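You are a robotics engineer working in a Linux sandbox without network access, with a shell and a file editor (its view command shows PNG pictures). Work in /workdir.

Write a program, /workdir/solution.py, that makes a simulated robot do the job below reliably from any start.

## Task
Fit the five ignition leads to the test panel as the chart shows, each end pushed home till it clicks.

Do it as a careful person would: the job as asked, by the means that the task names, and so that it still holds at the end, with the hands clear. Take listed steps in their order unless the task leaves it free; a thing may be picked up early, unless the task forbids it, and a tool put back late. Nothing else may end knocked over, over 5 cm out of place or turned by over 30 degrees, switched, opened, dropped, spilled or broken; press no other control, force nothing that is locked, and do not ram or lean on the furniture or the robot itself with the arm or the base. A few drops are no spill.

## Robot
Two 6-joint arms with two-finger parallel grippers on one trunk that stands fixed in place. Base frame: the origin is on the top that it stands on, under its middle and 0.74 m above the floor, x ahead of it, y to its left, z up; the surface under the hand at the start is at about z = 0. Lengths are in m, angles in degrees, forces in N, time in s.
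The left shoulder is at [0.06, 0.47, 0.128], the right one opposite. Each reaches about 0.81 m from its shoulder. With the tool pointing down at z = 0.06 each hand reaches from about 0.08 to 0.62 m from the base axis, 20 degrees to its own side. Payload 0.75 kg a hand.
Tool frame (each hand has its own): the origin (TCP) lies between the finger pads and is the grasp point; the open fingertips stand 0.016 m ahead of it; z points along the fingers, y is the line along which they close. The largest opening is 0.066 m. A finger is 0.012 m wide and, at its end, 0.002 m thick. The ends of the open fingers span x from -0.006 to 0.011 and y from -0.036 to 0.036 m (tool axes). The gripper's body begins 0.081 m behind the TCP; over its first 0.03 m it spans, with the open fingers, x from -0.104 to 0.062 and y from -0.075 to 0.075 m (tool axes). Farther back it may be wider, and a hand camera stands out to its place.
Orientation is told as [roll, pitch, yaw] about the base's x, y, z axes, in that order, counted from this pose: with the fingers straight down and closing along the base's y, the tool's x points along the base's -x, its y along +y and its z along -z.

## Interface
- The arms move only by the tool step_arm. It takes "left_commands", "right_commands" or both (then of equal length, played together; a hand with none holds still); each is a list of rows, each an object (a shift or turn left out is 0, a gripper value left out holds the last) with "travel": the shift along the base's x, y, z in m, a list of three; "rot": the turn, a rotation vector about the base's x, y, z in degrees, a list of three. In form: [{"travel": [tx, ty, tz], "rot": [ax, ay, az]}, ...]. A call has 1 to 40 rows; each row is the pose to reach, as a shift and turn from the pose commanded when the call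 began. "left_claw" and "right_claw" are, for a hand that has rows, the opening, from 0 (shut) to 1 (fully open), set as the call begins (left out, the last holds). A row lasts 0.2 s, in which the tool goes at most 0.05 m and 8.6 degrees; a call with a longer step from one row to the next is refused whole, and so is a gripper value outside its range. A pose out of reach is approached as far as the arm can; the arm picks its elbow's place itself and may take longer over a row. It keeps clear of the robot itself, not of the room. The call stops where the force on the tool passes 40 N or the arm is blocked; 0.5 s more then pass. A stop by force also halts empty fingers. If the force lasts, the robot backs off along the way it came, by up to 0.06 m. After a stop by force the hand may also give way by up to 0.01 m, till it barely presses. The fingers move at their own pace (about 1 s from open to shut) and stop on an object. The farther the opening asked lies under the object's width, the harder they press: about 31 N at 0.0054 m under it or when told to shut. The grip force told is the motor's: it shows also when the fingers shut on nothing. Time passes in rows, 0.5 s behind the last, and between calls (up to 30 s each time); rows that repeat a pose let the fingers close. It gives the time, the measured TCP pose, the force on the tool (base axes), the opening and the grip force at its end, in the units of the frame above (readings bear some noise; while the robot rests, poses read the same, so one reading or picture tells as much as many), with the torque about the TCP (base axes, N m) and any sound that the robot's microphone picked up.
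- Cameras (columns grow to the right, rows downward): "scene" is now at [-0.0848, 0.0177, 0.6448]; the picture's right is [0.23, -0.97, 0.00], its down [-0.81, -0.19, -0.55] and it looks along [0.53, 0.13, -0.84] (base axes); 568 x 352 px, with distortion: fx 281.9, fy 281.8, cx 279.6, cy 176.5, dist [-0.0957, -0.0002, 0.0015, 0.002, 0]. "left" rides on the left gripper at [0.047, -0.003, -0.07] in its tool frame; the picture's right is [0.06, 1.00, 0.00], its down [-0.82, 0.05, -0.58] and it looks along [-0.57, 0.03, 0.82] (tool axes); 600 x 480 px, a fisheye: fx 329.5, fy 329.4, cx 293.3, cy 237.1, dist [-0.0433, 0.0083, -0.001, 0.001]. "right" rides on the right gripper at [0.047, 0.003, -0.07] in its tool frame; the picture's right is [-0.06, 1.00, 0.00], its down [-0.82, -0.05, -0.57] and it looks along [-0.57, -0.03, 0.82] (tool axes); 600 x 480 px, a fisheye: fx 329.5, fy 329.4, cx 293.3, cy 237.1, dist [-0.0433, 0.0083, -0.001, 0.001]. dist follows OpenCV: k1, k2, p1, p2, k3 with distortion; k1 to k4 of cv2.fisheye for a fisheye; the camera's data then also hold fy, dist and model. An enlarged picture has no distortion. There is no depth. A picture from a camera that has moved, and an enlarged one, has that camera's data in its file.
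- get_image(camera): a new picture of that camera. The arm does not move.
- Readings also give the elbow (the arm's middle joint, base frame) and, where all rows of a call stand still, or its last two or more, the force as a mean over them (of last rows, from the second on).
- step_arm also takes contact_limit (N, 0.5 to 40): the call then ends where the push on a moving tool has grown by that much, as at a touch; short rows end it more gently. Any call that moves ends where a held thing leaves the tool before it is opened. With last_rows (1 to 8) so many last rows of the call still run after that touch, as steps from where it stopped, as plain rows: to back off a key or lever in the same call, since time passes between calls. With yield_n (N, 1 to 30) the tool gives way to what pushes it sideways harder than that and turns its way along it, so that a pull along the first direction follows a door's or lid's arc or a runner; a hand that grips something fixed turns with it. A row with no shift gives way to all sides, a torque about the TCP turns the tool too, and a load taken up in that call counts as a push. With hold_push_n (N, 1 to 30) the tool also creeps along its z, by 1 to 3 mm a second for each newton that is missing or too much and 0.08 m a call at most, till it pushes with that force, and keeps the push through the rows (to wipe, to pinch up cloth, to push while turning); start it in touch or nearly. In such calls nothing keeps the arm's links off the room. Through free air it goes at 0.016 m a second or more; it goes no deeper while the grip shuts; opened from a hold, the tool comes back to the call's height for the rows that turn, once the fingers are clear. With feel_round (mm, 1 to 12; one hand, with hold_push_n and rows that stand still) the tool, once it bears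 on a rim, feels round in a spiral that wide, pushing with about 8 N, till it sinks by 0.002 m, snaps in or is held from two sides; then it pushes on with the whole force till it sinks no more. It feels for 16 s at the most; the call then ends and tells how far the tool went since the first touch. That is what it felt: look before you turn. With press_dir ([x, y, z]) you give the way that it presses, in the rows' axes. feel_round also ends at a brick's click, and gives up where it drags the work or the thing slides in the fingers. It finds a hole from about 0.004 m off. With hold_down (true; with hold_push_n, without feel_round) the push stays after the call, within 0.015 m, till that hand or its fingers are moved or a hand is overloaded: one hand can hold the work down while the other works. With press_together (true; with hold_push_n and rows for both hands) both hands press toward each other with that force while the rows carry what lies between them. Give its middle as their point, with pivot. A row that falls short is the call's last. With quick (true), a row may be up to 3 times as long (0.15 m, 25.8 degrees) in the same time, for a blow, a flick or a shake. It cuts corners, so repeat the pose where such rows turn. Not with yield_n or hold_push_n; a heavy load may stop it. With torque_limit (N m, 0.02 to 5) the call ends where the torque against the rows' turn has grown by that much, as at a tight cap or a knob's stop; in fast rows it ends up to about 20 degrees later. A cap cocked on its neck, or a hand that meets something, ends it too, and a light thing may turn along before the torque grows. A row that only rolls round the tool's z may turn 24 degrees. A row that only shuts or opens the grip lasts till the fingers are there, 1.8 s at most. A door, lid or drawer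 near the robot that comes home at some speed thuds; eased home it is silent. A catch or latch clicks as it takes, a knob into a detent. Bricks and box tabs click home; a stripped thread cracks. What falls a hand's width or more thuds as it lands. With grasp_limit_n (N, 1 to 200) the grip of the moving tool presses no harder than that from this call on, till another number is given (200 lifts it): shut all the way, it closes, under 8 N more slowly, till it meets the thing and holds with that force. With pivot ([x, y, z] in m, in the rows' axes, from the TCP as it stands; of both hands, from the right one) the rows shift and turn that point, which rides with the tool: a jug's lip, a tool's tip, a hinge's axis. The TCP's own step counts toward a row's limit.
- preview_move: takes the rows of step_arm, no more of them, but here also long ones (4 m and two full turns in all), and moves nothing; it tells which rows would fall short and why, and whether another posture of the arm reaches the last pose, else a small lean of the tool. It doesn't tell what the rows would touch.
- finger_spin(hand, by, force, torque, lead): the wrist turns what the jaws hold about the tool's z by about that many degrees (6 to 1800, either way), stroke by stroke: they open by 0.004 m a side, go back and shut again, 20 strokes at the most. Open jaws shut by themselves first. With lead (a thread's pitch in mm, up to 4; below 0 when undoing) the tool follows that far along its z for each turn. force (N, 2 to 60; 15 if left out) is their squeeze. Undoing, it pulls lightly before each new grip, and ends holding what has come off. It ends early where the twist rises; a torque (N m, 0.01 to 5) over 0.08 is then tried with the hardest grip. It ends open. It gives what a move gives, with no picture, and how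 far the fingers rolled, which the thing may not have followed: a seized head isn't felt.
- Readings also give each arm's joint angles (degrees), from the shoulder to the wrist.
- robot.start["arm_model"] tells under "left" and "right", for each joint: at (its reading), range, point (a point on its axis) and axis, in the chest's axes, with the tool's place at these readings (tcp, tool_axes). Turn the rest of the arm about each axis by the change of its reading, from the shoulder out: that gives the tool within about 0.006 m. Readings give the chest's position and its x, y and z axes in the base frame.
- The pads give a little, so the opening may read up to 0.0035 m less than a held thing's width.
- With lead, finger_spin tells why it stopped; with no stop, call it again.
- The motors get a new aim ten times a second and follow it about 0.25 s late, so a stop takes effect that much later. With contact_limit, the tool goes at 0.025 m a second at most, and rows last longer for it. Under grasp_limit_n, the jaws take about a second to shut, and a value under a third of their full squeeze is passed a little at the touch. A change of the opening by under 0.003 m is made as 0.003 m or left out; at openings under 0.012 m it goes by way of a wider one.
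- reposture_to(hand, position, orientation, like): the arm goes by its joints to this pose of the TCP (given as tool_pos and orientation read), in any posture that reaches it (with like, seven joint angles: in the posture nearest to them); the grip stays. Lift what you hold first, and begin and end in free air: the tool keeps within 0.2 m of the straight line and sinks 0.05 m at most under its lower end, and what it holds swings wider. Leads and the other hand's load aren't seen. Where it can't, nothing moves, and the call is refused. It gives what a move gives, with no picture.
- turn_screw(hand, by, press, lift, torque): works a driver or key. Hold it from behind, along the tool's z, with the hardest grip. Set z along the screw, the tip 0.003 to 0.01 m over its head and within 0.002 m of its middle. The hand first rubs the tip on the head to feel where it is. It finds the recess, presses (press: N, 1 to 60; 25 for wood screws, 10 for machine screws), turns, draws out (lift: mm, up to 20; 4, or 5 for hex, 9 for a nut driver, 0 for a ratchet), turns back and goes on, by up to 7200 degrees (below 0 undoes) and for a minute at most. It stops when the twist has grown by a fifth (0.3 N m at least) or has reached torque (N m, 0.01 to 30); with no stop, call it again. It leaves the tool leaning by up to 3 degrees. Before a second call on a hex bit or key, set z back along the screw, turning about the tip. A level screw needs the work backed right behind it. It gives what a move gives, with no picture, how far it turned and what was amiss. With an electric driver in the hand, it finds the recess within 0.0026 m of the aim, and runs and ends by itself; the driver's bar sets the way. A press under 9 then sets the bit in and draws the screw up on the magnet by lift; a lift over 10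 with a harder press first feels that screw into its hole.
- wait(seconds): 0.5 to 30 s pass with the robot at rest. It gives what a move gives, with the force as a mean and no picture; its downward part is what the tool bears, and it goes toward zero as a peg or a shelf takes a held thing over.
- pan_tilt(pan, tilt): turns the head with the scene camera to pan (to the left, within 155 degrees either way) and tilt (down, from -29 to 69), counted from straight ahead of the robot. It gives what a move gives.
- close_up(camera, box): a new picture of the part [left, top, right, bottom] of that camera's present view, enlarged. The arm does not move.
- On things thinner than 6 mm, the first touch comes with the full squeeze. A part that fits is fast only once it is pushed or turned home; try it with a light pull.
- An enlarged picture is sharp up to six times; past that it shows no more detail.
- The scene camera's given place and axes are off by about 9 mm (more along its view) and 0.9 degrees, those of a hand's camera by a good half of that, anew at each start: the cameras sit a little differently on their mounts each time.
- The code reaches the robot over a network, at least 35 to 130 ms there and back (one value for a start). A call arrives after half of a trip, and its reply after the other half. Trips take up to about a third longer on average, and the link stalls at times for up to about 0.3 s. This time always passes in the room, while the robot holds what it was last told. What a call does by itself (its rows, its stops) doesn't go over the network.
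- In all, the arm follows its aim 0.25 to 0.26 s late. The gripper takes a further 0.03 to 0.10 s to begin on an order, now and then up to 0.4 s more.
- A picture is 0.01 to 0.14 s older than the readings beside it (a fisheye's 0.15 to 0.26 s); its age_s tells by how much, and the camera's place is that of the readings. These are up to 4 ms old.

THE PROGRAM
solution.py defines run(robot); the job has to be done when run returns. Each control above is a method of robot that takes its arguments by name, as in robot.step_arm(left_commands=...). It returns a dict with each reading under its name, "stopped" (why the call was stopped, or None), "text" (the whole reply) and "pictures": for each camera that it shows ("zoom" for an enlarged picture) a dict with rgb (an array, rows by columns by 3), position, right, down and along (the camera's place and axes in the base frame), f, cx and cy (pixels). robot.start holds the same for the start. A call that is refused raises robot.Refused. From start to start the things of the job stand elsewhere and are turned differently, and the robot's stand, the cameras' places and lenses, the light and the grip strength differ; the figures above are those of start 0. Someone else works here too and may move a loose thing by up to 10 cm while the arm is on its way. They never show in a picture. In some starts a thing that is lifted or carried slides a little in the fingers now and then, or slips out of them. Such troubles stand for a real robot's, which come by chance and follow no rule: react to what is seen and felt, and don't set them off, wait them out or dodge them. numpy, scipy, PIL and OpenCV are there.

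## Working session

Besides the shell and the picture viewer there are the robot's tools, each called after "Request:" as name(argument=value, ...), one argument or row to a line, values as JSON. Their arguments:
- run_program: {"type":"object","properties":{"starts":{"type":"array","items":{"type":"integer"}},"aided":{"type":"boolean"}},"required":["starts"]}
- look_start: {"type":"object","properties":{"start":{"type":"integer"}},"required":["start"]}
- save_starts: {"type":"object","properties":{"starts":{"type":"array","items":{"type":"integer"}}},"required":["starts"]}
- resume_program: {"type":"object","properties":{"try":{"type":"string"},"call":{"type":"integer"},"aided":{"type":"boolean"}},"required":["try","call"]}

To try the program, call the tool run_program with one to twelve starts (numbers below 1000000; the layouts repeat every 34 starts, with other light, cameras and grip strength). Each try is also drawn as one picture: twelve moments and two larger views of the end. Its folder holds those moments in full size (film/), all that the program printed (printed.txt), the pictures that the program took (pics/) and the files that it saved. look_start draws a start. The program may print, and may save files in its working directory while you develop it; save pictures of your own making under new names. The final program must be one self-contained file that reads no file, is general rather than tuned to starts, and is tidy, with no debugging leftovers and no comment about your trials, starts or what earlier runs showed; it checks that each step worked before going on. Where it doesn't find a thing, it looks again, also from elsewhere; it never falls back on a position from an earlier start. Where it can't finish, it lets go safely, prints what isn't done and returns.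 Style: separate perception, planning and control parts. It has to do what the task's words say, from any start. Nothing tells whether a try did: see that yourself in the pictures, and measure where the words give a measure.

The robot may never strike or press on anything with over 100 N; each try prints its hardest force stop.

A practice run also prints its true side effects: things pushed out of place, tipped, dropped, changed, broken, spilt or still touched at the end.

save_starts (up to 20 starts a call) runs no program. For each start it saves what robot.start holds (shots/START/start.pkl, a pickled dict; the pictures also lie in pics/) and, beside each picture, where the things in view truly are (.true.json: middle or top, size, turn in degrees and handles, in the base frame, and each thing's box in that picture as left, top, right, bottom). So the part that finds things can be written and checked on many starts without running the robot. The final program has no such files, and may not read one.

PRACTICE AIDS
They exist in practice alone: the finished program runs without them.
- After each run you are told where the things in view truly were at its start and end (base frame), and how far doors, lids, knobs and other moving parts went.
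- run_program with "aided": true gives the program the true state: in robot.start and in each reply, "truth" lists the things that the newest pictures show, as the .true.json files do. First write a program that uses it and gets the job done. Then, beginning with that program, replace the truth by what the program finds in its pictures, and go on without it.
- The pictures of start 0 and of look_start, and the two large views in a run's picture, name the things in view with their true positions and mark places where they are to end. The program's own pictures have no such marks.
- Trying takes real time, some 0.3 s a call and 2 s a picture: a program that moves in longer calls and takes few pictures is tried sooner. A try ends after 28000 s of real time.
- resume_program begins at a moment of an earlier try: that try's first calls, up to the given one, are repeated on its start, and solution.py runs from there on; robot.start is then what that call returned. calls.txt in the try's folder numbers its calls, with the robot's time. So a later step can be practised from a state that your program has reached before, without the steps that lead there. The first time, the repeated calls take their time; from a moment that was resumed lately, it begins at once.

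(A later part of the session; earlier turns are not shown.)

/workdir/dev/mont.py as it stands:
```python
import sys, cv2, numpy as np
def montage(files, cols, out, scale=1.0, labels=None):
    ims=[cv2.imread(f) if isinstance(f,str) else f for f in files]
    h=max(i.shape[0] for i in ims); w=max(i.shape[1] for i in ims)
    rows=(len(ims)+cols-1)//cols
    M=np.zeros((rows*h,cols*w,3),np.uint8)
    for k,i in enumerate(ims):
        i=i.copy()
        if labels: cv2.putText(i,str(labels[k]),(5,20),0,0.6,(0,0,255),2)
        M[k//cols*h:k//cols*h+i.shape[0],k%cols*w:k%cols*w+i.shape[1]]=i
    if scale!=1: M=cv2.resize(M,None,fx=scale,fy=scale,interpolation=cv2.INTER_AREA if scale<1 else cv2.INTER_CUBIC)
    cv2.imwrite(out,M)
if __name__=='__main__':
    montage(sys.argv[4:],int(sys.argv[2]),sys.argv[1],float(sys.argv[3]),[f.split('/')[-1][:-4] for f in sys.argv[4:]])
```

View /workdir/view/m1.png

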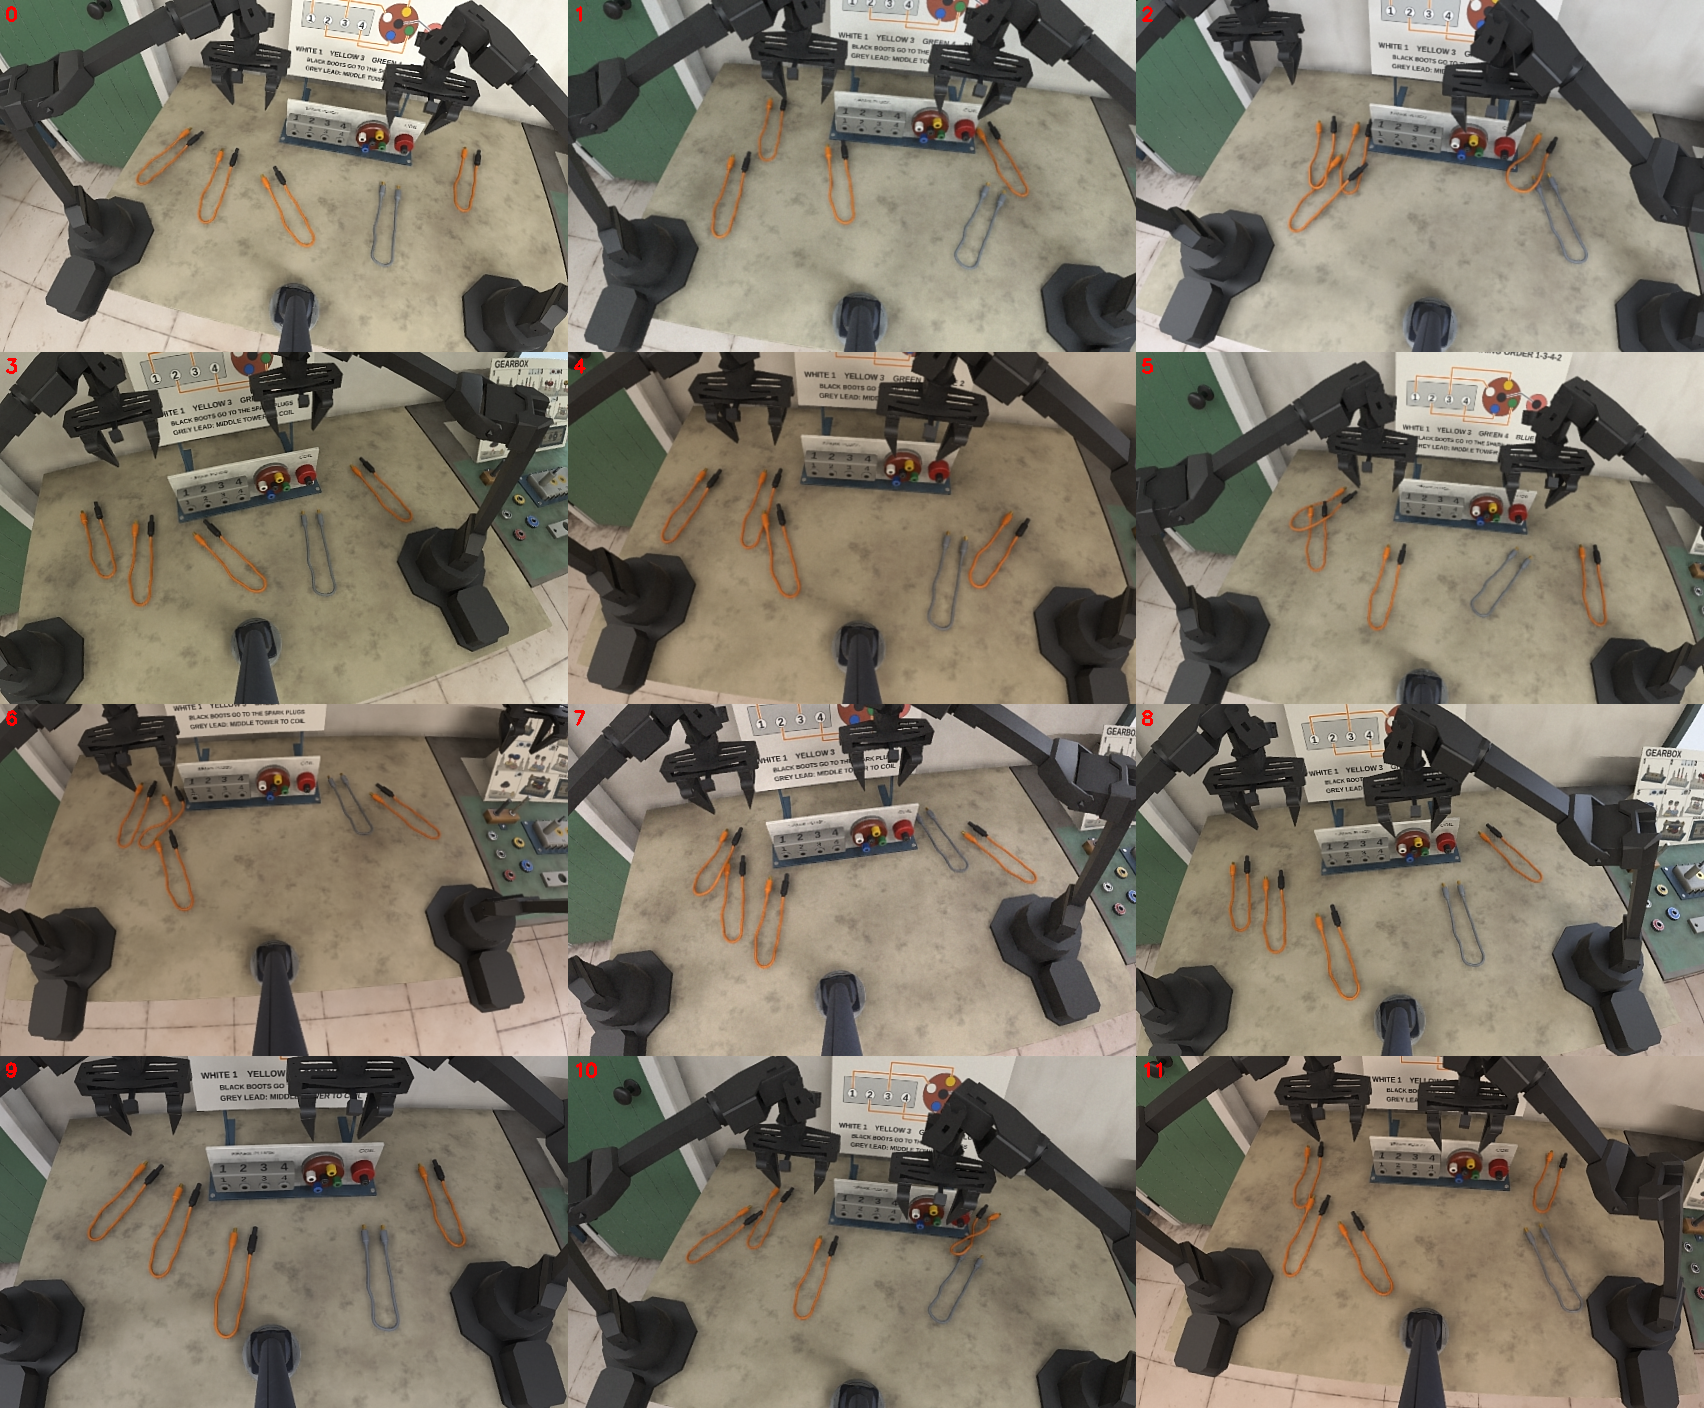

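View /workdir/view/m2.png

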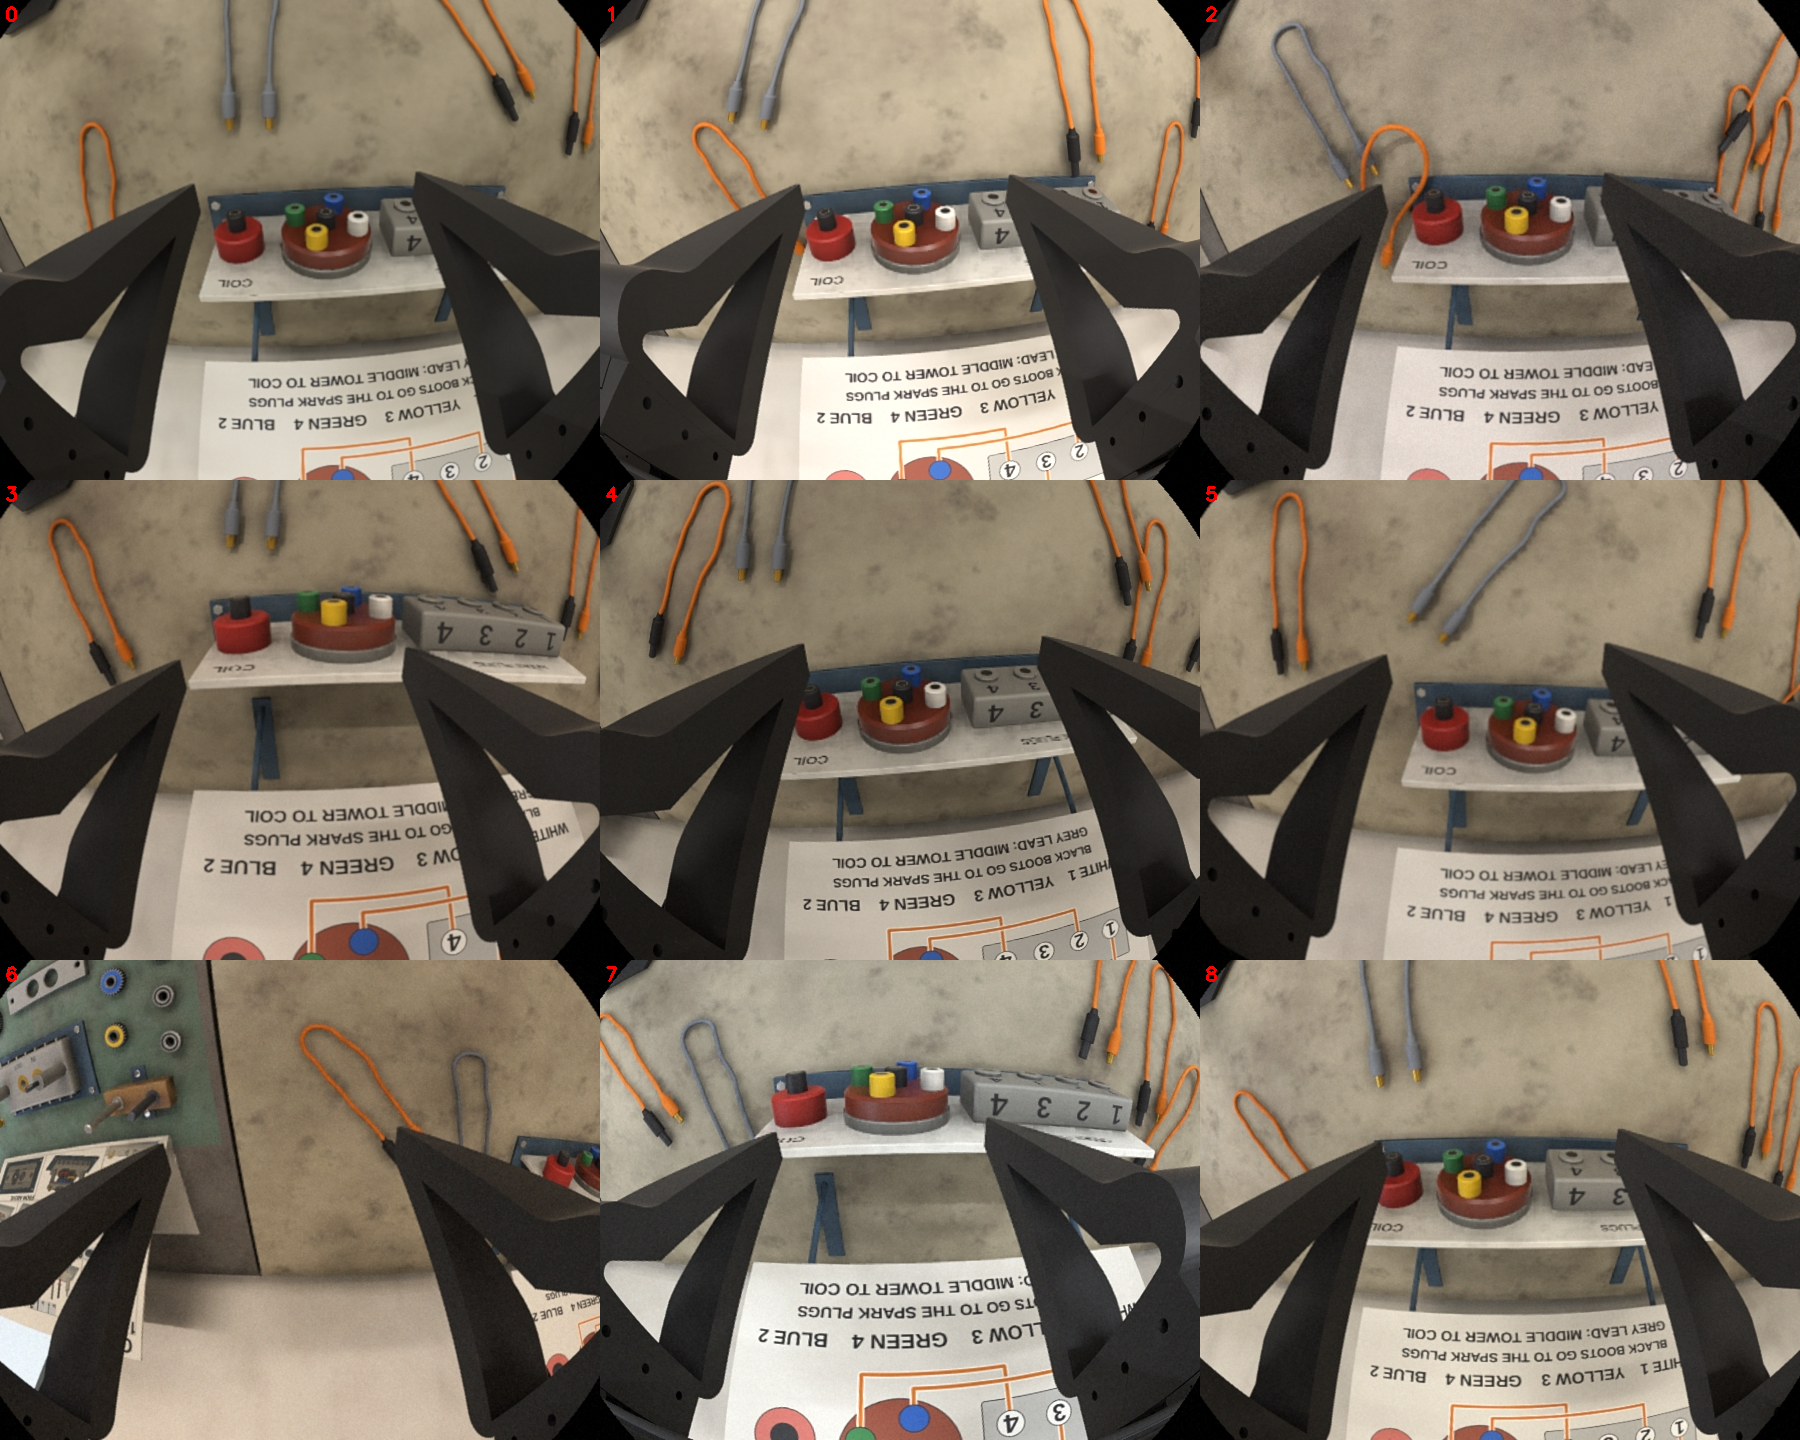

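```bash
cd /workdir && python3 -c "
import sys; sys.path.insert(0,'dev')
from mont import *
montage([f'shots/{i}/pics/000_scene.png' for i in range(12,24)],3,'view/m1.png',1,list(range(12,24)))
montage([f'shots/{i}/pics/000_scene.png' for i in range(24,34)],3,'view/m2.png',1,list(range(24,34)))
import json,pickle
names=set()
for i in range(34):
    T={}
    for c in ['scene','left','right']:
        for t in json.load(open(f'shots/{i}/pics/000_{c}.true.json'))['things']:
            names.add(t['name'])
            if 'size' in t: T[(t['name'],tuple(t['centre']))]=t
    d=pickle.load(open(f'shots/{i}/start.pkl','rb'))
    print(i,' '.join('%s(%.2f,%.2f,%d|%d,%d)'%(k[0][0],k[1][0],k[1][1],k[1][2]*1000,t['yaw']+90,t.get('tilt',0)) for k,t in T.items()))
print(names)
"
```

```text
0 o(0.30,0.14,8|38,90) s(0.33,0.10,9|38,90) o(0.36,0.28,8|1,90) s(0.36,0.24,9|1,90) o(0.42,0.41,8|-23,90) s(0.40,0.38,9|-23,90) o(0.54,-0.43,8|-16,90) s(0.52,-0.47,9|-16,90) g(0.35,-0.17,8|-5,90) g(0.34,-0.22,8|-5,90)
1 o(0.40,0.12,8|14,90) s(0.41,0.09,9|14,90) o(0.56,0.33,8|6,90) s(0.56,0.28,9|6,90) o(0.34,0.37,8|4,90) s(0.34,0.33,9|4,90) o(0.52,-0.28,8|19,90) s(0.53,-0.32,9|19,90) g(0.33,-0.27,8|-25,90) g(0.32,-0.31,8|-25,90)
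2 o(0.35,0.30,8|-18,90) s(0.32,0.23,14|-30,90) o(0.46,0.28,8|0,90) s(0.47,0.24,9|6,90) o(0.45,0.39,8|18,90) s(0.47,0.35,9|18,90) o(0.51,-0.21,8|-24,90) s(0.50,-0.25,9|-23,90) g(0.37,-0.20,8|21,90) g(0.38,-0.24,8|21,90)
3 o(0.28,0.09,8|30,90) s(0.31,0.05,9|30,90) o(0.36,0.24,8|-5,90) s(0.35,0.20,9|-5,90) o(0.43,0.39,8|15,90) s(0.44,0.35,9|15,90) o(0.40,-0.38,8|15,90) s(0.41,-0.42,9|15,90) g(0.27,-0.18,8|-9,90) g(0.27,-0.23,8|-9,90)
4 o(0.28,0.24,13|20,94) s(0.30,0.21,9|22,90) o(0.41,0.28,8|-4,90) s(0.41,0.24,9|-5,90) o(0.41,0.45,8|-15,90) s(0.39,0.41,9|-15,90) o(0.34,-0.35,8|-36,90) s(0.31,-0.38,9|-36,90) g(0.26,-0.19,8|-14,90) g(0.25,-0.23,8|-14,90)
5 o(0.34,0.13,8|-4,90) s(0.34,0.09,9|-4,90) o(0.54,0.31,8|-33,90) s(0.52,0.28,9|-33,90) o(0.45,0.38,8|17,90) s(0.46,0.34,9|17,90) o(0.40,-0.41,8|-6,90) s(0.40,-0.45,9|-6,90) g(0.38,-0.21,8|-36,90) g(0.35,-0.25,8|-36,90)
6 o(0.33,0.29,8|20,90) s(0.35,0.25,9|20,90) o(0.49,0.29,8|25,90) s(0.51,0.25,9|25,90) o(0.54,0.38,8|-11,90) s(0.54,0.34,9|-11,90) o(0.46,-0.32,8|39,90) s(0.48,-0.35,9|39,90) g(0.53,-0.20,8|13,90) g(0.54,-0.24,8|13,90) s(0.37,-0.67,46|0,0)
7 o(0.30,0.14,8|-12,90) s(0.29,0.10,9|-12,90) o(0.48,0.27,8|-18,90) s(0.47,0.23,9|-18,90) o(0.37,0.25,8|0,90) s(0.37,0.21,9|0,90) o(0.36,-0.41,8|32,90) s(0.39,-0.45,9|32,90) g(0.45,-0.29,8|14,90) g(0.46,-0.33,8|14,90)
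8 o(0.25,0.18,8|16,90) s(0.27,0.14,9|16,90) o(0.38,0.33,8|9,90) s(0.39,0.29,9|9,90) o(0.45,0.44,8|12,90) s(0.46,0.40,9|12,90) o(0.48,-0.30,8|28,90) s(0.50,-0.33,9|28,90) g(0.30,-0.15,8|4,90) g(0.31,-0.19,8|4,90)
9 o(0.25,0.07,8|-11,90) s(0.24,0.03,9|-11,90) o(0.37,0.20,8|-14,90) s(0.36,0.16,9|-14,90) o(0.45,0.30,8|-31,90) s(0.43,0.26,9|-31,90) o(0.41,-0.39,8|3,90) s(0.41,-0.43,9|3,90) g(0.24,-0.21,8|-3,90) g(0.24,-0.25,8|-3,90)
10 o(0.38,0.14,8|-7,90) s(0.37,0.10,9|-7,90) o(0.55,0.31,8|-17,90) s(0.54,0.27,9|-17,90) o(0.46,0.38,8|-34,90) s(0.44,0.34,9|-34,90) o(0.54,-0.34,7|-52,85) s(0.55,-0.31,9|-34,90) g(0.39,-0.24,8|-28,90) g(0.37,-0.28,8|-30,90)
11 o(0.24,0.23,8|35,90) s(0.27,0.19,9|35,90) o(0.32,0.33,8|-7,90) s(0.31,0.28,9|-7,90) o(0.50,0.39,8|11,90) s(0.51,0.35,9|11,90) o(0.54,-0.34,8|-23,90) s(0.52,-0.38,9|-23,90) g(0.26,-0.25,8|20,90) g(0.27,-0.29,8|20,90)
12 o(0.47,0.22,8|-6,90) s(0.46,0.18,9|-6,90) o(0.26,0.29,8|-5,90) s(0.25,0.23,9|-11,85) o(0.35,0.27,8|9,90) s(0.36,0.23,9|10,90) o(0.38,-0.47,8|151,93) s(0.39,-0.45,8|146,90) g(0.41,-0.30,8|10,90) g(0.41,-0.32,8|17,90)
13 o(0.37,0.19,8|-30,90) s(0.34,0.15,9|-28,90) o(0.32,0.30,8|10,87) s(0.33,0.24,9|1,85) o(0.42,0.36,8|-37,90) s(0.40,0.33,9|-37,90) o(0.47,-0.38,8|20,90) s(0.48,-0.42,9|20,90) g(0.23,-0.18,8|-35,90) g(0.21,-0.22,8|-35,90)
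14 o(0.31,0.24,8|-5,90) s(0.31,0.20,9|-5,90) o(0.48,0.37,8|-33,90) s(0.45,0.34,9|-33,90) o(0.38,0.47,8|5,90) s(0.38,0.42,9|5,90) o(0.50,-0.19,8|-9,90) s(0.49,-0.23,9|-9,90) g(0.35,-0.06,8|-22,90) g(0.34,-0.09,8|-22,90) s(0.37,-0.62,46|0,0)
15 o(0.36,0.24,8|-16,90) s(0.35,0.20,9|-16,90) o(0.44,0.30,8|-45,84) s(0.46,0.32,9|-20,90) o(0.57,0.46,8|7,90) s(0.58,0.41,9|5,90) o(0.53,-0.23,8|-15,90) s(0.52,-0.27,9|-15,90) g(0.41,-0.09,8|-30,90) g(0.39,-0.12,8|-30,90) s(0.37,-0.67,46|0,0)
16 o(0.31,0.14,8|31,90) s(0.33,0.10,9|31,90) o(0.55,0.29,8|-3,90) s(0.55,0.25,9|-3,90) o(0.55,0.38,8|-19,90) s(0.53,0.34,9|-19,90) o(0.38,-0.41,8|19,90) s(0.39,-0.46,9|19,90) g(0.31,-0.16,8|26,90) g(0.33,-0.20,8|26,90)
17 o(0.40,0.19,8|35,90) s(0.42,0.15,9|35,90) o(0.51,0.33,8|0,90) s(0.51,0.28,9|0,90) o(0.30,0.38,8|31,90) s(0.32,0.35,9|31,90) o(0.36,-0.41,8|35,90) s(0.38,-0.44,9|35,90) g(0.40,-0.25,8|11,90) g(0.41,-0.29,8|11,90)
18 o(0.32,0.15,8|21,90) s(0.34,0.12,9|21,90) o(0.49,0.40,8|24,90) s(0.52,0.33,9|15,90) o(0.51,0.28,8|-14,86) s(0.51,0.24,9|-7,90) o(0.34,-0.33,8|-16,90) s(0.33,-0.37,9|-16,90) g(0.45,-0.22,8|6,90) g(0.46,-0.26,8|6,90)
19 o(0.51,0.24,8|1,90) s(0.52,0.20,9|1,90) o(0.54,0.32,8|-10,90) s(0.53,0.28,9|-11,90) o(0.43,0.40,8|-3,90) s(0.42,0.36,9|-3,90) o(0.54,-0.29,8|10,90) s(0.54,-0.33,9|10,90) g(0.32,-0.23,8|-27,90) g(0.30,-0.27,8|-27,90)
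20 o(0.39,0.30,8|1,90) s(0.40,0.26,9|1,90) o(0.55,0.41,8|-37,90) s(0.52,0.38,9|-36,90) o(0.44,0.49,8|34,90) s(0.46,0.46,9|34,90) o(0.45,-0.23,8|3,90) s(0.45,-0.27,9|3,90) g(0.46,-0.14,8|-25,90) g(0.44,-0.17,8|-25,90) s(0.37,-0.62,46|0,0)
21 o(0.34,0.21,8|17,90) s(0.35,0.17,9|17,90) o(0.47,0.34,8|-24,90) s(0.46,0.29,9|-24,90) o(0.56,0.41,8|-17,90) s(0.55,0.38,9|-18,90) o(0.44,-0.28,8|-11,90) s(0.43,-0.32,9|-11,90) g(0.40,-0.06,8|9,90) g(0.40,-0.10,8|9,90)
22 o(0.34,0.27,8|17,90) s(0.35,0.23,9|17,90) o(0.52,0.32,8|-2,90) s(0.52,0.28,9|-2,90) o(0.47,0.52,8|-24,90) s(0.46,0.48,9|-24,90) o(0.47,-0.31,8|25,90) s(0.48,-0.34,9|25,90) g(0.46,-0.20,8|-31,90) g(0.44,-0.24,8|-31,90)
23 o(0.55,0.20,8|10,90) s(0.56,0.16,9|10,90) o(0.55,0.34,8|-21,90) s(0.53,0.30,9|-21,90) o(0.38,0.35,8|-28,90) s(0.37,0.33,9|-20,90) o(0.53,-0.42,8|0,90) s(0.54,-0.46,9|0,90) g(0.56,-0.30,8|-15,90) g(0.55,-0.34,8|-15,90)
24 o(0.22,0.17,8|-34,90) s(0.19,0.13,9|-34,90) o(0.34,0.27,8|37,90) s(0.36,0.24,9|37,90) o(0.43,0.27,8|33,90) s(0.46,0.24,9|32,90) o(0.42,-0.42,8|-38,90) s(0.39,-0.46,9|-38,90) g(0.22,-0.28,8|-22,90) g(0.21,-0.31,8|-22,90)
25 o(0.58,0.35,8|-36,90) s(0.56,0.31,9|-36,90) o(0.45,0.44,8|39,90) s(0.48,0.41,9|38,90) o(0.42,0.53,8|7,90) s(0.43,0.49,9|7,90) o(0.47,-0.26,8|5,90) s(0.47,-0.30,9|5,90) g(0.42,-0.01,8|-8,90) g(0.41,-0.05,8|-8,90) s(0.37,-0.62,46|0,0)
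26 o(0.26,0.21,7|35,90) s(0.27,0.19,9|38,87) o(0.35,0.25,8|32,90) s(0.37,0.21,9|35,90) o(0.47,0.34,8|-28,90) s(0.45,0.31,9|-28,90) o(0.42,-0.32,8|-13,90) s(0.41,-0.36,9|-13,90) g(0.35,-0.23,8|-11,90) g(0.34,-0.27,8|-11,90)
27 o(0.45,0.29,7|-23,90) s(0.43,0.24,11|-30,91) o(0.39,0.41,14|244,93) s(0.44,0.35,9|198,93) o(0.49,0.50,8|24,90) s(0.51,0.46,9|24,90) o(0.29,-0.29,8|-32,90) s(0.27,-0.33,9|-32,90) g(0.50,-0.20,8|17,90) g(0.51,-0.24,8|17,90) s(0.32,-0.67,46|0,0)
28 o(0.37,0.20,8|-34,90) s(0.35,0.16,9|-32,90) o(0.43,0.30,8|27,90) s(0.45,0.26,9|29,90) o(0.30,0.42,8|26,90) s(0.32,0.38,9|24,90) o(0.34,-0.36,10|-35,87) s(0.32,-0.40,8|-37,90) g(0.45,-0.30,8|-4,90) g(0.44,-0.35,8|-4,90)
29 o(0.35,0.20,7|-28,89) s(0.33,0.16,8|-28,90) o(0.23,0.28,8|-14,90) s(0.21,0.24,9|-13,85) o(0.36,0.32,8|10,90) s(0.37,0.28,9|10,90) o(0.38,-0.39,8|18,90) s(0.40,-0.43,9|18,90) g(0.35,-0.27,8|-31,90) g(0.33,-0.31,8|-31,90)
30 o(0.39,0.21,8|-10,90) s(0.38,0.17,9|-10,90) o(0.53,0.32,8|25,90) s(0.55,0.28,9|25,90) o(0.41,0.40,8|-15,90) s(0.40,0.36,9|-15,90) o(0.38,-0.39,8|28,90) s(0.40,-0.43,9|27,90) g(0.39,-0.29,8|30,90) g(0.41,-0.33,8|28,90)
31 o(0.57,0.35,8|-23,90) s(0.55,0.31,9|-24,90) o(0.45,0.40,8|35,90) s(0.47,0.37,9|35,90) o(0.51,0.58,8|-16,90) s(0.50,0.54,9|-16,90) o(0.54,-0.15,8|23,90) s(0.56,-0.19,9|23,90) g(0.40,-0.14,8|-26,90) g(0.38,-0.17,8|-26,90) s(0.37,-0.62,46|0,0)
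32 o(0.35,0.20,8|-28,90) s(0.33,0.17,9|-28,90) o(0.51,0.34,8|-1,90) s(0.51,0.30,9|-1,90) o(0.46,0.43,8|-35,90) s(0.43,0.40,9|-35,90) o(0.40,-0.38,8|-14,90) s(0.39,-0.41,9|-14,90) g(0.30,-0.17,8|-21,90) g(0.29,-0.21,8|-21,90)
33 o(0.51,0.32,8|-13,90) s(0.50,0.28,9|-13,90) o(0.38,0.37,8|-6,90) s(0.38,0.35,9|3,90) o(0.53,0.43,8|3,90) s(0.53,0.40,9|6,90) o(0.55,-0.23,8|-11,90) s(0.54,-0.28,9|-11,90) g(0.33,-0.14,8|32,90) g(0.35,-0.18,8|32,90)
{'orange plug lead', 'grey tower plug', 'short shaft', 'spark plug boot', 'orange tower plug', 'grey coil lead'}
```

View /workdir/view/m1.png

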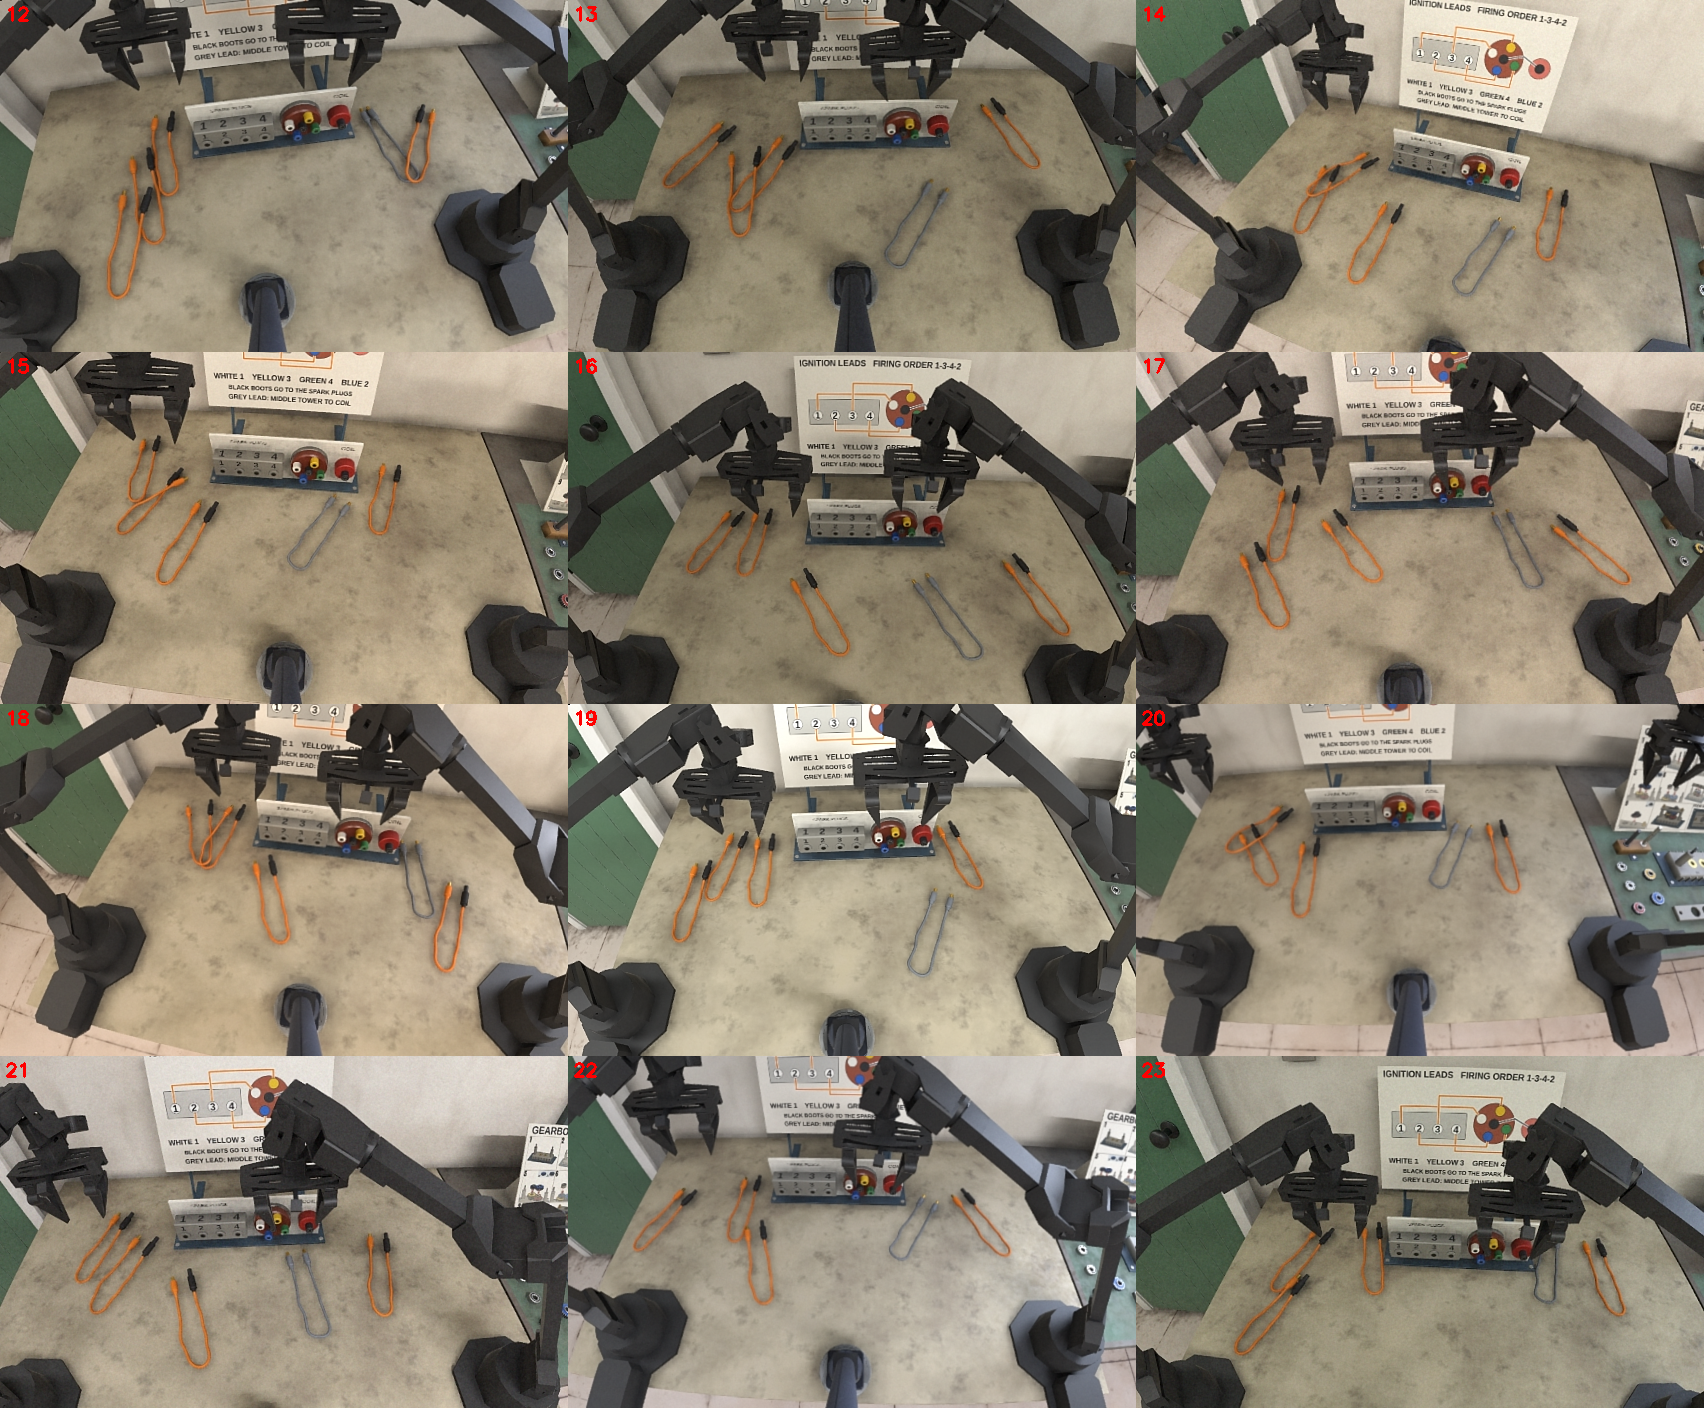

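View /workdir/view/m2.png

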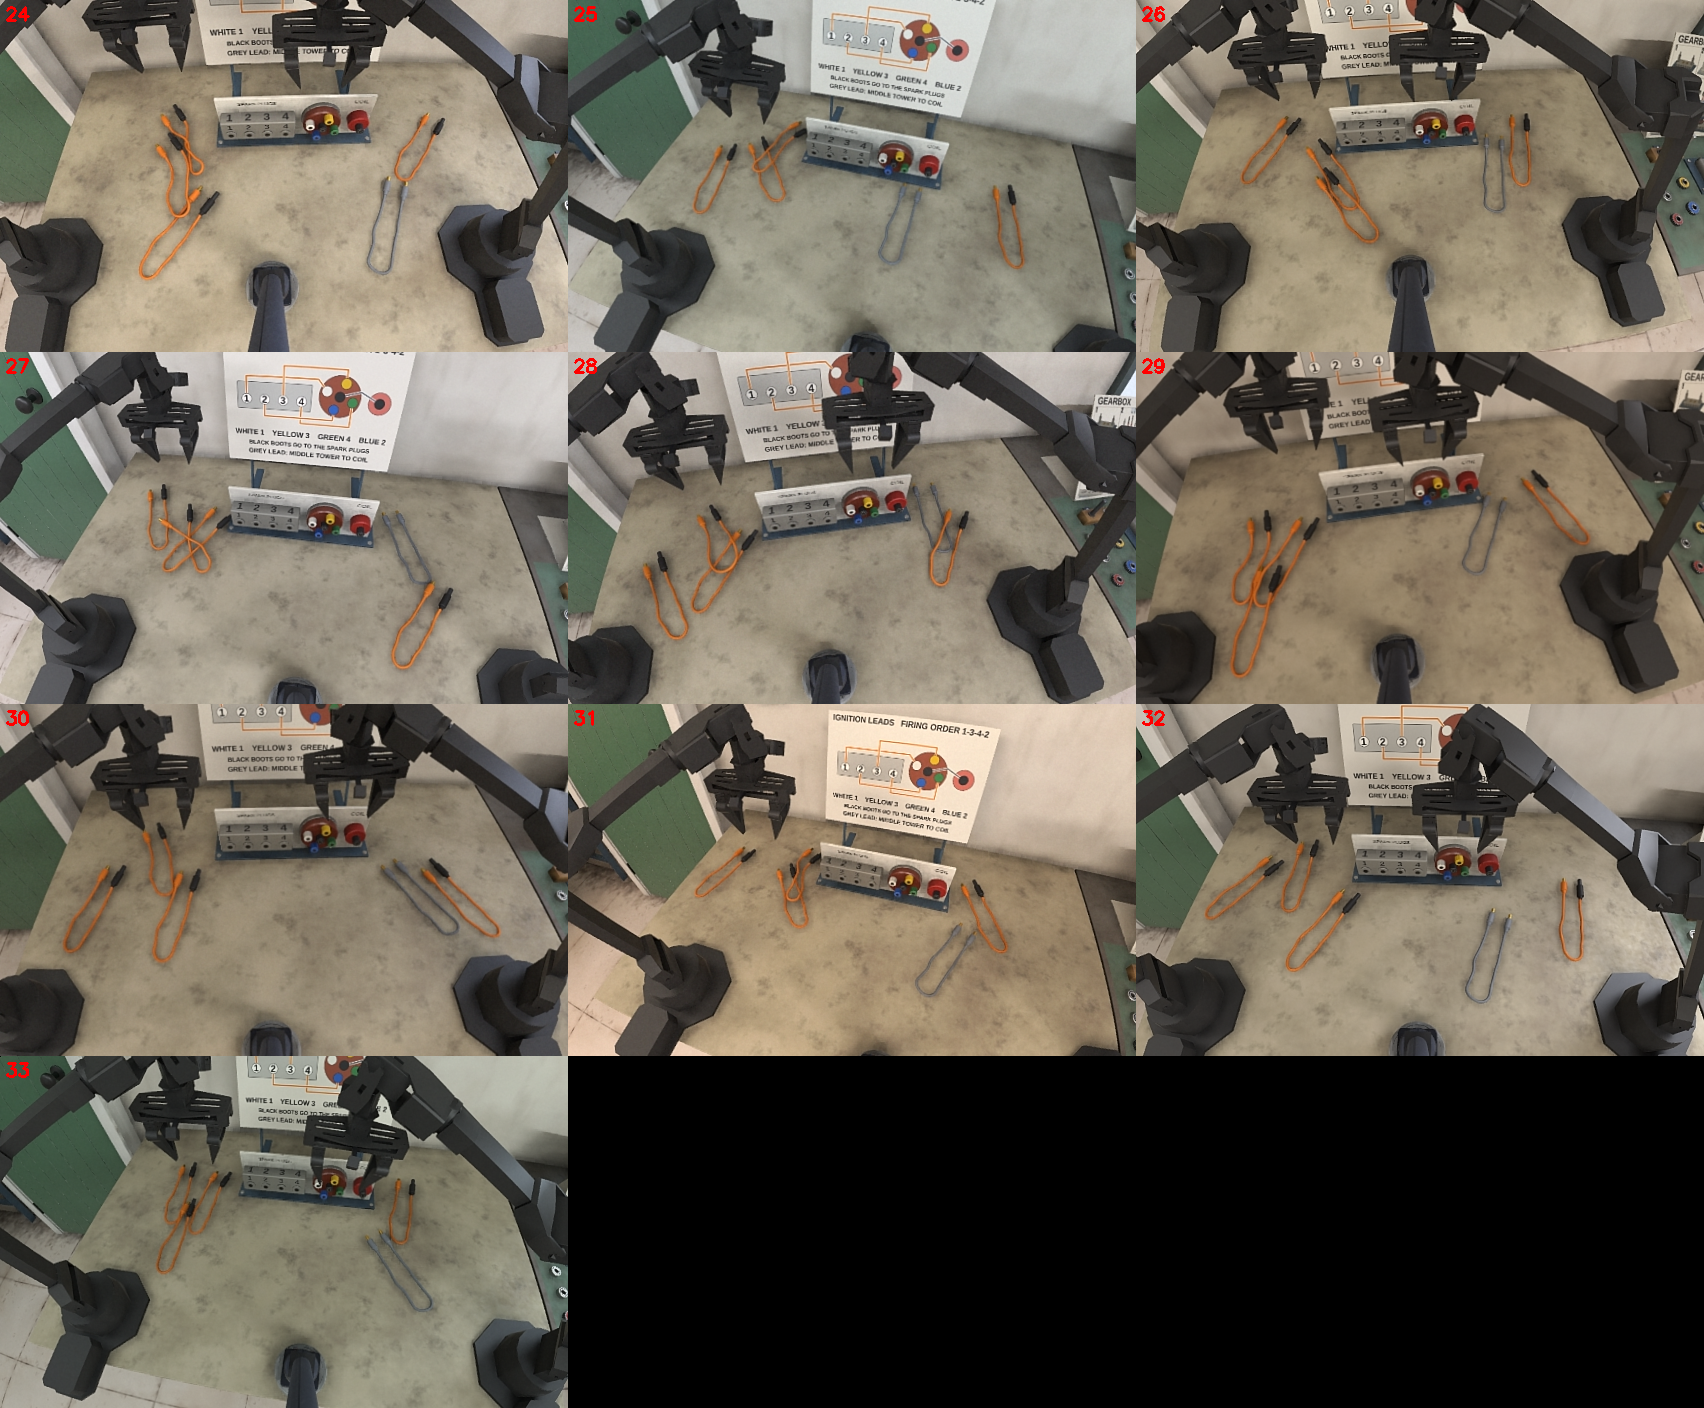

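```bash
cd /workdir && cat > solution.py <<'EOF'
import numpy as np, pickle, time
from scipy.spatial.transform import Rotation as Rot
R0=np.diag([-1.,1,-1])
def ori(o): return Rot.from_euler('xyz',o,degrees=True).as_matrix()@R0
def run(robot):
    log=[]
    def keep(tag,r):
        log.append((tag,r)); print('==',tag,list(r['pictures']) if 'pictures' in r else None); return r
    s=robot.start
    print(s.get('truth'))
    def rows(d,rv,n): return [{'travel':list(np.array(d)*(i+1)/n),'rot':list(np.array(rv)*(i+1)/n)} for i in range(n)]
    r=keep('park',robot.step_arm(left_commands=rows([-0.02,0.25,0],[0,0,0],8),right_commands=rows([-0.02,-0.25,0],[0,0,0],8)))
    print(r['text']); print({k:v for k,v in r.items() if k not in('text','pictures','truth')})
    r=keep('pt',robot.pan_tilt(pan=0,tilt=45))
    print(r['text'])
    r=keep('img',robot.get_image(camera='scene'))
    print(r['text'])
    r=keep('zoom',robot.close_up(camera='scene',box=[200,100,380,230]))
    print(r['text'],{k:(v if k!='rgb' else v.shape) for k,v in r['pictures']['zoom'].items()})
    r=keep('zoom',robot.close_up(camera='scene',box=[190,0,390,130]))
    r=keep('zoom',robot.close_up(camera='scene',box=[280,150,360,210]))
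    print(r['text'],{k:(v if k!='rgb' else v.shape) for k,v in r['pictures']['zoom'].items()})
    r=keep('m',robot.step_arm(right_commands=rows([0.04,0.33,-0.16],[0,-25,0],12)))
    print(r['text'])
    r=keep('img',robot.get_image(camera='right'))
    r=keep('zoom',robot.close_up(camera='right',box=[150,100,450,340]))
    print(r['text'],{k:(v if k!='rgb' else v.shape) for k,v in r['pictures']['zoom'].items()})
    r=keep('m',robot.step_arm(right_commands=rows([0.0,0.1,0],[0,0,0],4)))
    r=keep('zoom',robot.close_up(camera='right',box=[150,100,450,340]))
    r=keep('m',robot.step_arm(right_commands=rows([0.0,0.0,0],[0,0,0],6),right_claw=0.2))
    print(r['text'])
    r=keep('img',robot.get_image(camera='right'))
    print(robot.preview_move(right_commands=[{'travel':[0.3,0.3,0],'rot':[0,-60,0]}]))
    pickle.dump(log,open('log.pkl','wb'))
EOF
```

```text
(no output)
```

Request:
run_program(
  starts=[0],
  aided=true,
)

```text
start 0: the program ran to its end; ended at 11 s after 14 calls; force stops 0; side effects: none; picture: runs/004_start0/film.png
truly, at the start (base frame, m): orange plug lead middle [0.218, 0.046, 0.003]; orange tower plug middle [0.3, 0.136, 0.008], turned -52.0 degrees; spark plug boot middle [0.326, 0.103, 0.009], turned -52.0 degrees; orange plug lead middle [0.237, 0.258, 0.003]; orange tower plug middle [0.358, 0.281, 0.008], turned -89.0 degrees; spark plug boot middle [0.359, 0.239, 0.009], turned -89.0 degrees; orange plug lead middle [0.298, 0.442, 0.003]; orange tower plug middle [0.417, 0.413, 0.008], turned -113.0 degrees; spark plug boot middle [0.401, 0.375, 0.009], turned -113.0 degrees; orange plug lead middle [0.413, -0.412, 0.003]; orange tower plug middle [0.535, -0.426, 0.008], turned -106.0 degrees; spark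 plug boot middle [0.524, -0.466, 0.009], turned -106.0 degrees; grey coil lead middle [0.226, -0.186, 0.003]; grey tower plug middle [0.346, -0.175, 0.008], turned -95.0 degrees; grey tower plug middle [0.343, -0.217, 0.008], turned -95.0 degrees
truly, at the end (base frame, m): orange plug lead middle [0.218, 0.046, 0.003]; orange tower plug middle [0.3, 0.136, 0.008], turned -52.0 degrees; spark plug boot middle [0.326, 0.103, 0.009], turned -52.0 degrees; orange plug lead middle [0.237, 0.258, 0.003]; orange tower plug middle [0.358, 0.281, 0.008], turned -89.0 degrees; spark plug boot middle [0.359, 0.239, 0.009], turned -89.0 degrees; orange plug lead middle [0.298, 0.442, 0.003]; orange tower plug middle [0.417, 0.413, 0.008], turned -113.0 degrees; spark plug boot middle [0.401, 0.375, 0.009], turned -113.0 degrees; orange plug lead middle [0.413, -0.412, 0.003]; orange tower plug middle [0.535, -0.426, 0.008], turned -106.0 degrees; spark plug boot middle [0.524, -0.466, 0.009], turned -106.0 degrees; grey coil lead middle [0.226, -0.186, 0.003]; grey tower plug middle [0.346, -0.175, 0.008], turned -95.0 degrees; grey tower plug middle [0.343, -0.217, 0.008], turned -95.0 degrees
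.0 degrees; no clear posture reaches the last pose from here)', 'truth': [{'name': 'orange plug lead', 'centre': [0.218, 0.046, 0.003], 'corners': [[0.148, 0.005, 0.003], [0.159, -0.016, 0.003], [0.299, 0.082, 0.009], [0.279, 0.12, 0.008]], 'top_z': 0.009}, {'name': 'orange tower plug', 'centre': [0.3, 0.136, 0.008], 'size': [0.015, 0.015, 0.042], 'yaw': -52.0, 'tilt': 90, 'foot_top_z': [0.0, 0.015]}, {'name': 'spark plug boot', 'centre': [0.326, 0.103, 0.009], 'size': [0.017, 0.017, 0.058], 'yaw': -52.0, 'tilt': 90, 'foot_top_z': [0.0, 0.017]}, {'name': 'orange plug lead', 'centre': [0.237, 0.258, 0.003], 'corners': [[0.157, 0.267, 0.003], [0.153, 0.244, 0.003], [0.324, 0.239, 0.009], [0.331, 0.281, 0.008]], 'top_z': 0.009}, {'name': 'orange tower plug', 'centre': [0.358, 0.281, 0.008], 'size': [0.015, 0.015, 0.042], 'yaw': -89.0, 'tilt': 90, 'foot_top_z': [0.0, 0.015]}, {'name': 'spark plug boot', 'centre': [0.359, 0.239, 0.009], 'size': [0.017, 0.017, 0.058], 'yaw': -89.0, 'tilt': 90, 'foot_top_z': [0.0, 0.017]}, {'name': 'orange plug lead', 'centre': [0.298, 0.442, 0.003], 'corners': [[0.216, 0.464, 0.003], [0.369, 0.389, 0.009], [0.392, 0.424, 0.008], [0.229, 0.483, 0.003]], 'top_z': 0.009}, {'name': 'orange tower plug', 'centre': [0.417, 0.413, 0.008], 'size': [0.015, 0.015, 0.042], 'yaw': -113.0, 'tilt': 90, 'foot_top_z': [0.0, 0.015]}, {'name': 'spark plug boot', 'centre': [0.401, 0.375, 0.009], 'size': [0.017, 0.017, 0.058], 'yaw': -113.0, 'tilt': 90, 'foot_top_z': [0.0, 0.017]}, {'name': 'orange plug lead', 'centre': [0.413, -0.412, 0.003], 'corners': [[0.329, -0.401, 0.003], [0.49, -0.457, 0.009], [0.509, -0.418, 0.008], [0.34, -0.38, 0.003]], 'top_z': 0.009}, {'name': 'orange tower plug', 'centre': [0.535, -0.426, 0.008], 'size': [0.015, 0.015, 0.042], 'yaw':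 -106.0, 'tilt': 90, 'foot_top_z': [0.0, 0.015]}, {'name': 'spark plug boot', 'centre': [0.524, -0.466, 0.009], 'size': [0.017, 0.017, 0.058], 'yaw': -106.0, 'tilt': 90, 'foot_top_z': [0.0, 0.017]}, {'name': 'grey coil lead', 'centre': [0.226, -0.186, 0.003], 'corners': [[0.144, -0.198, 0.003], [0.316, -0.215, 0.008], [0.319, -0.173, 0.008], [0.148, -0.162, 0.003]], 'top_z': 0.008}, {'name': 'grey tower plug', 'centre': [0.346, -0.175, 0.008], 'size': [0.015, 0.015, 0.042], 'yaw': -95.0, 'tilt': 90, 'foot_top_z': [0.0, 0.015]}, {'name': 'grey tower plug', 'centre': [0.343, -0.217, 0.008], 'size': [0.015, 0.015, 0.042], 'yaw': -95.0, 'tilt': 90, 'foot_top_z': [0.0, 0.015]}], 'pictures': {}}
```

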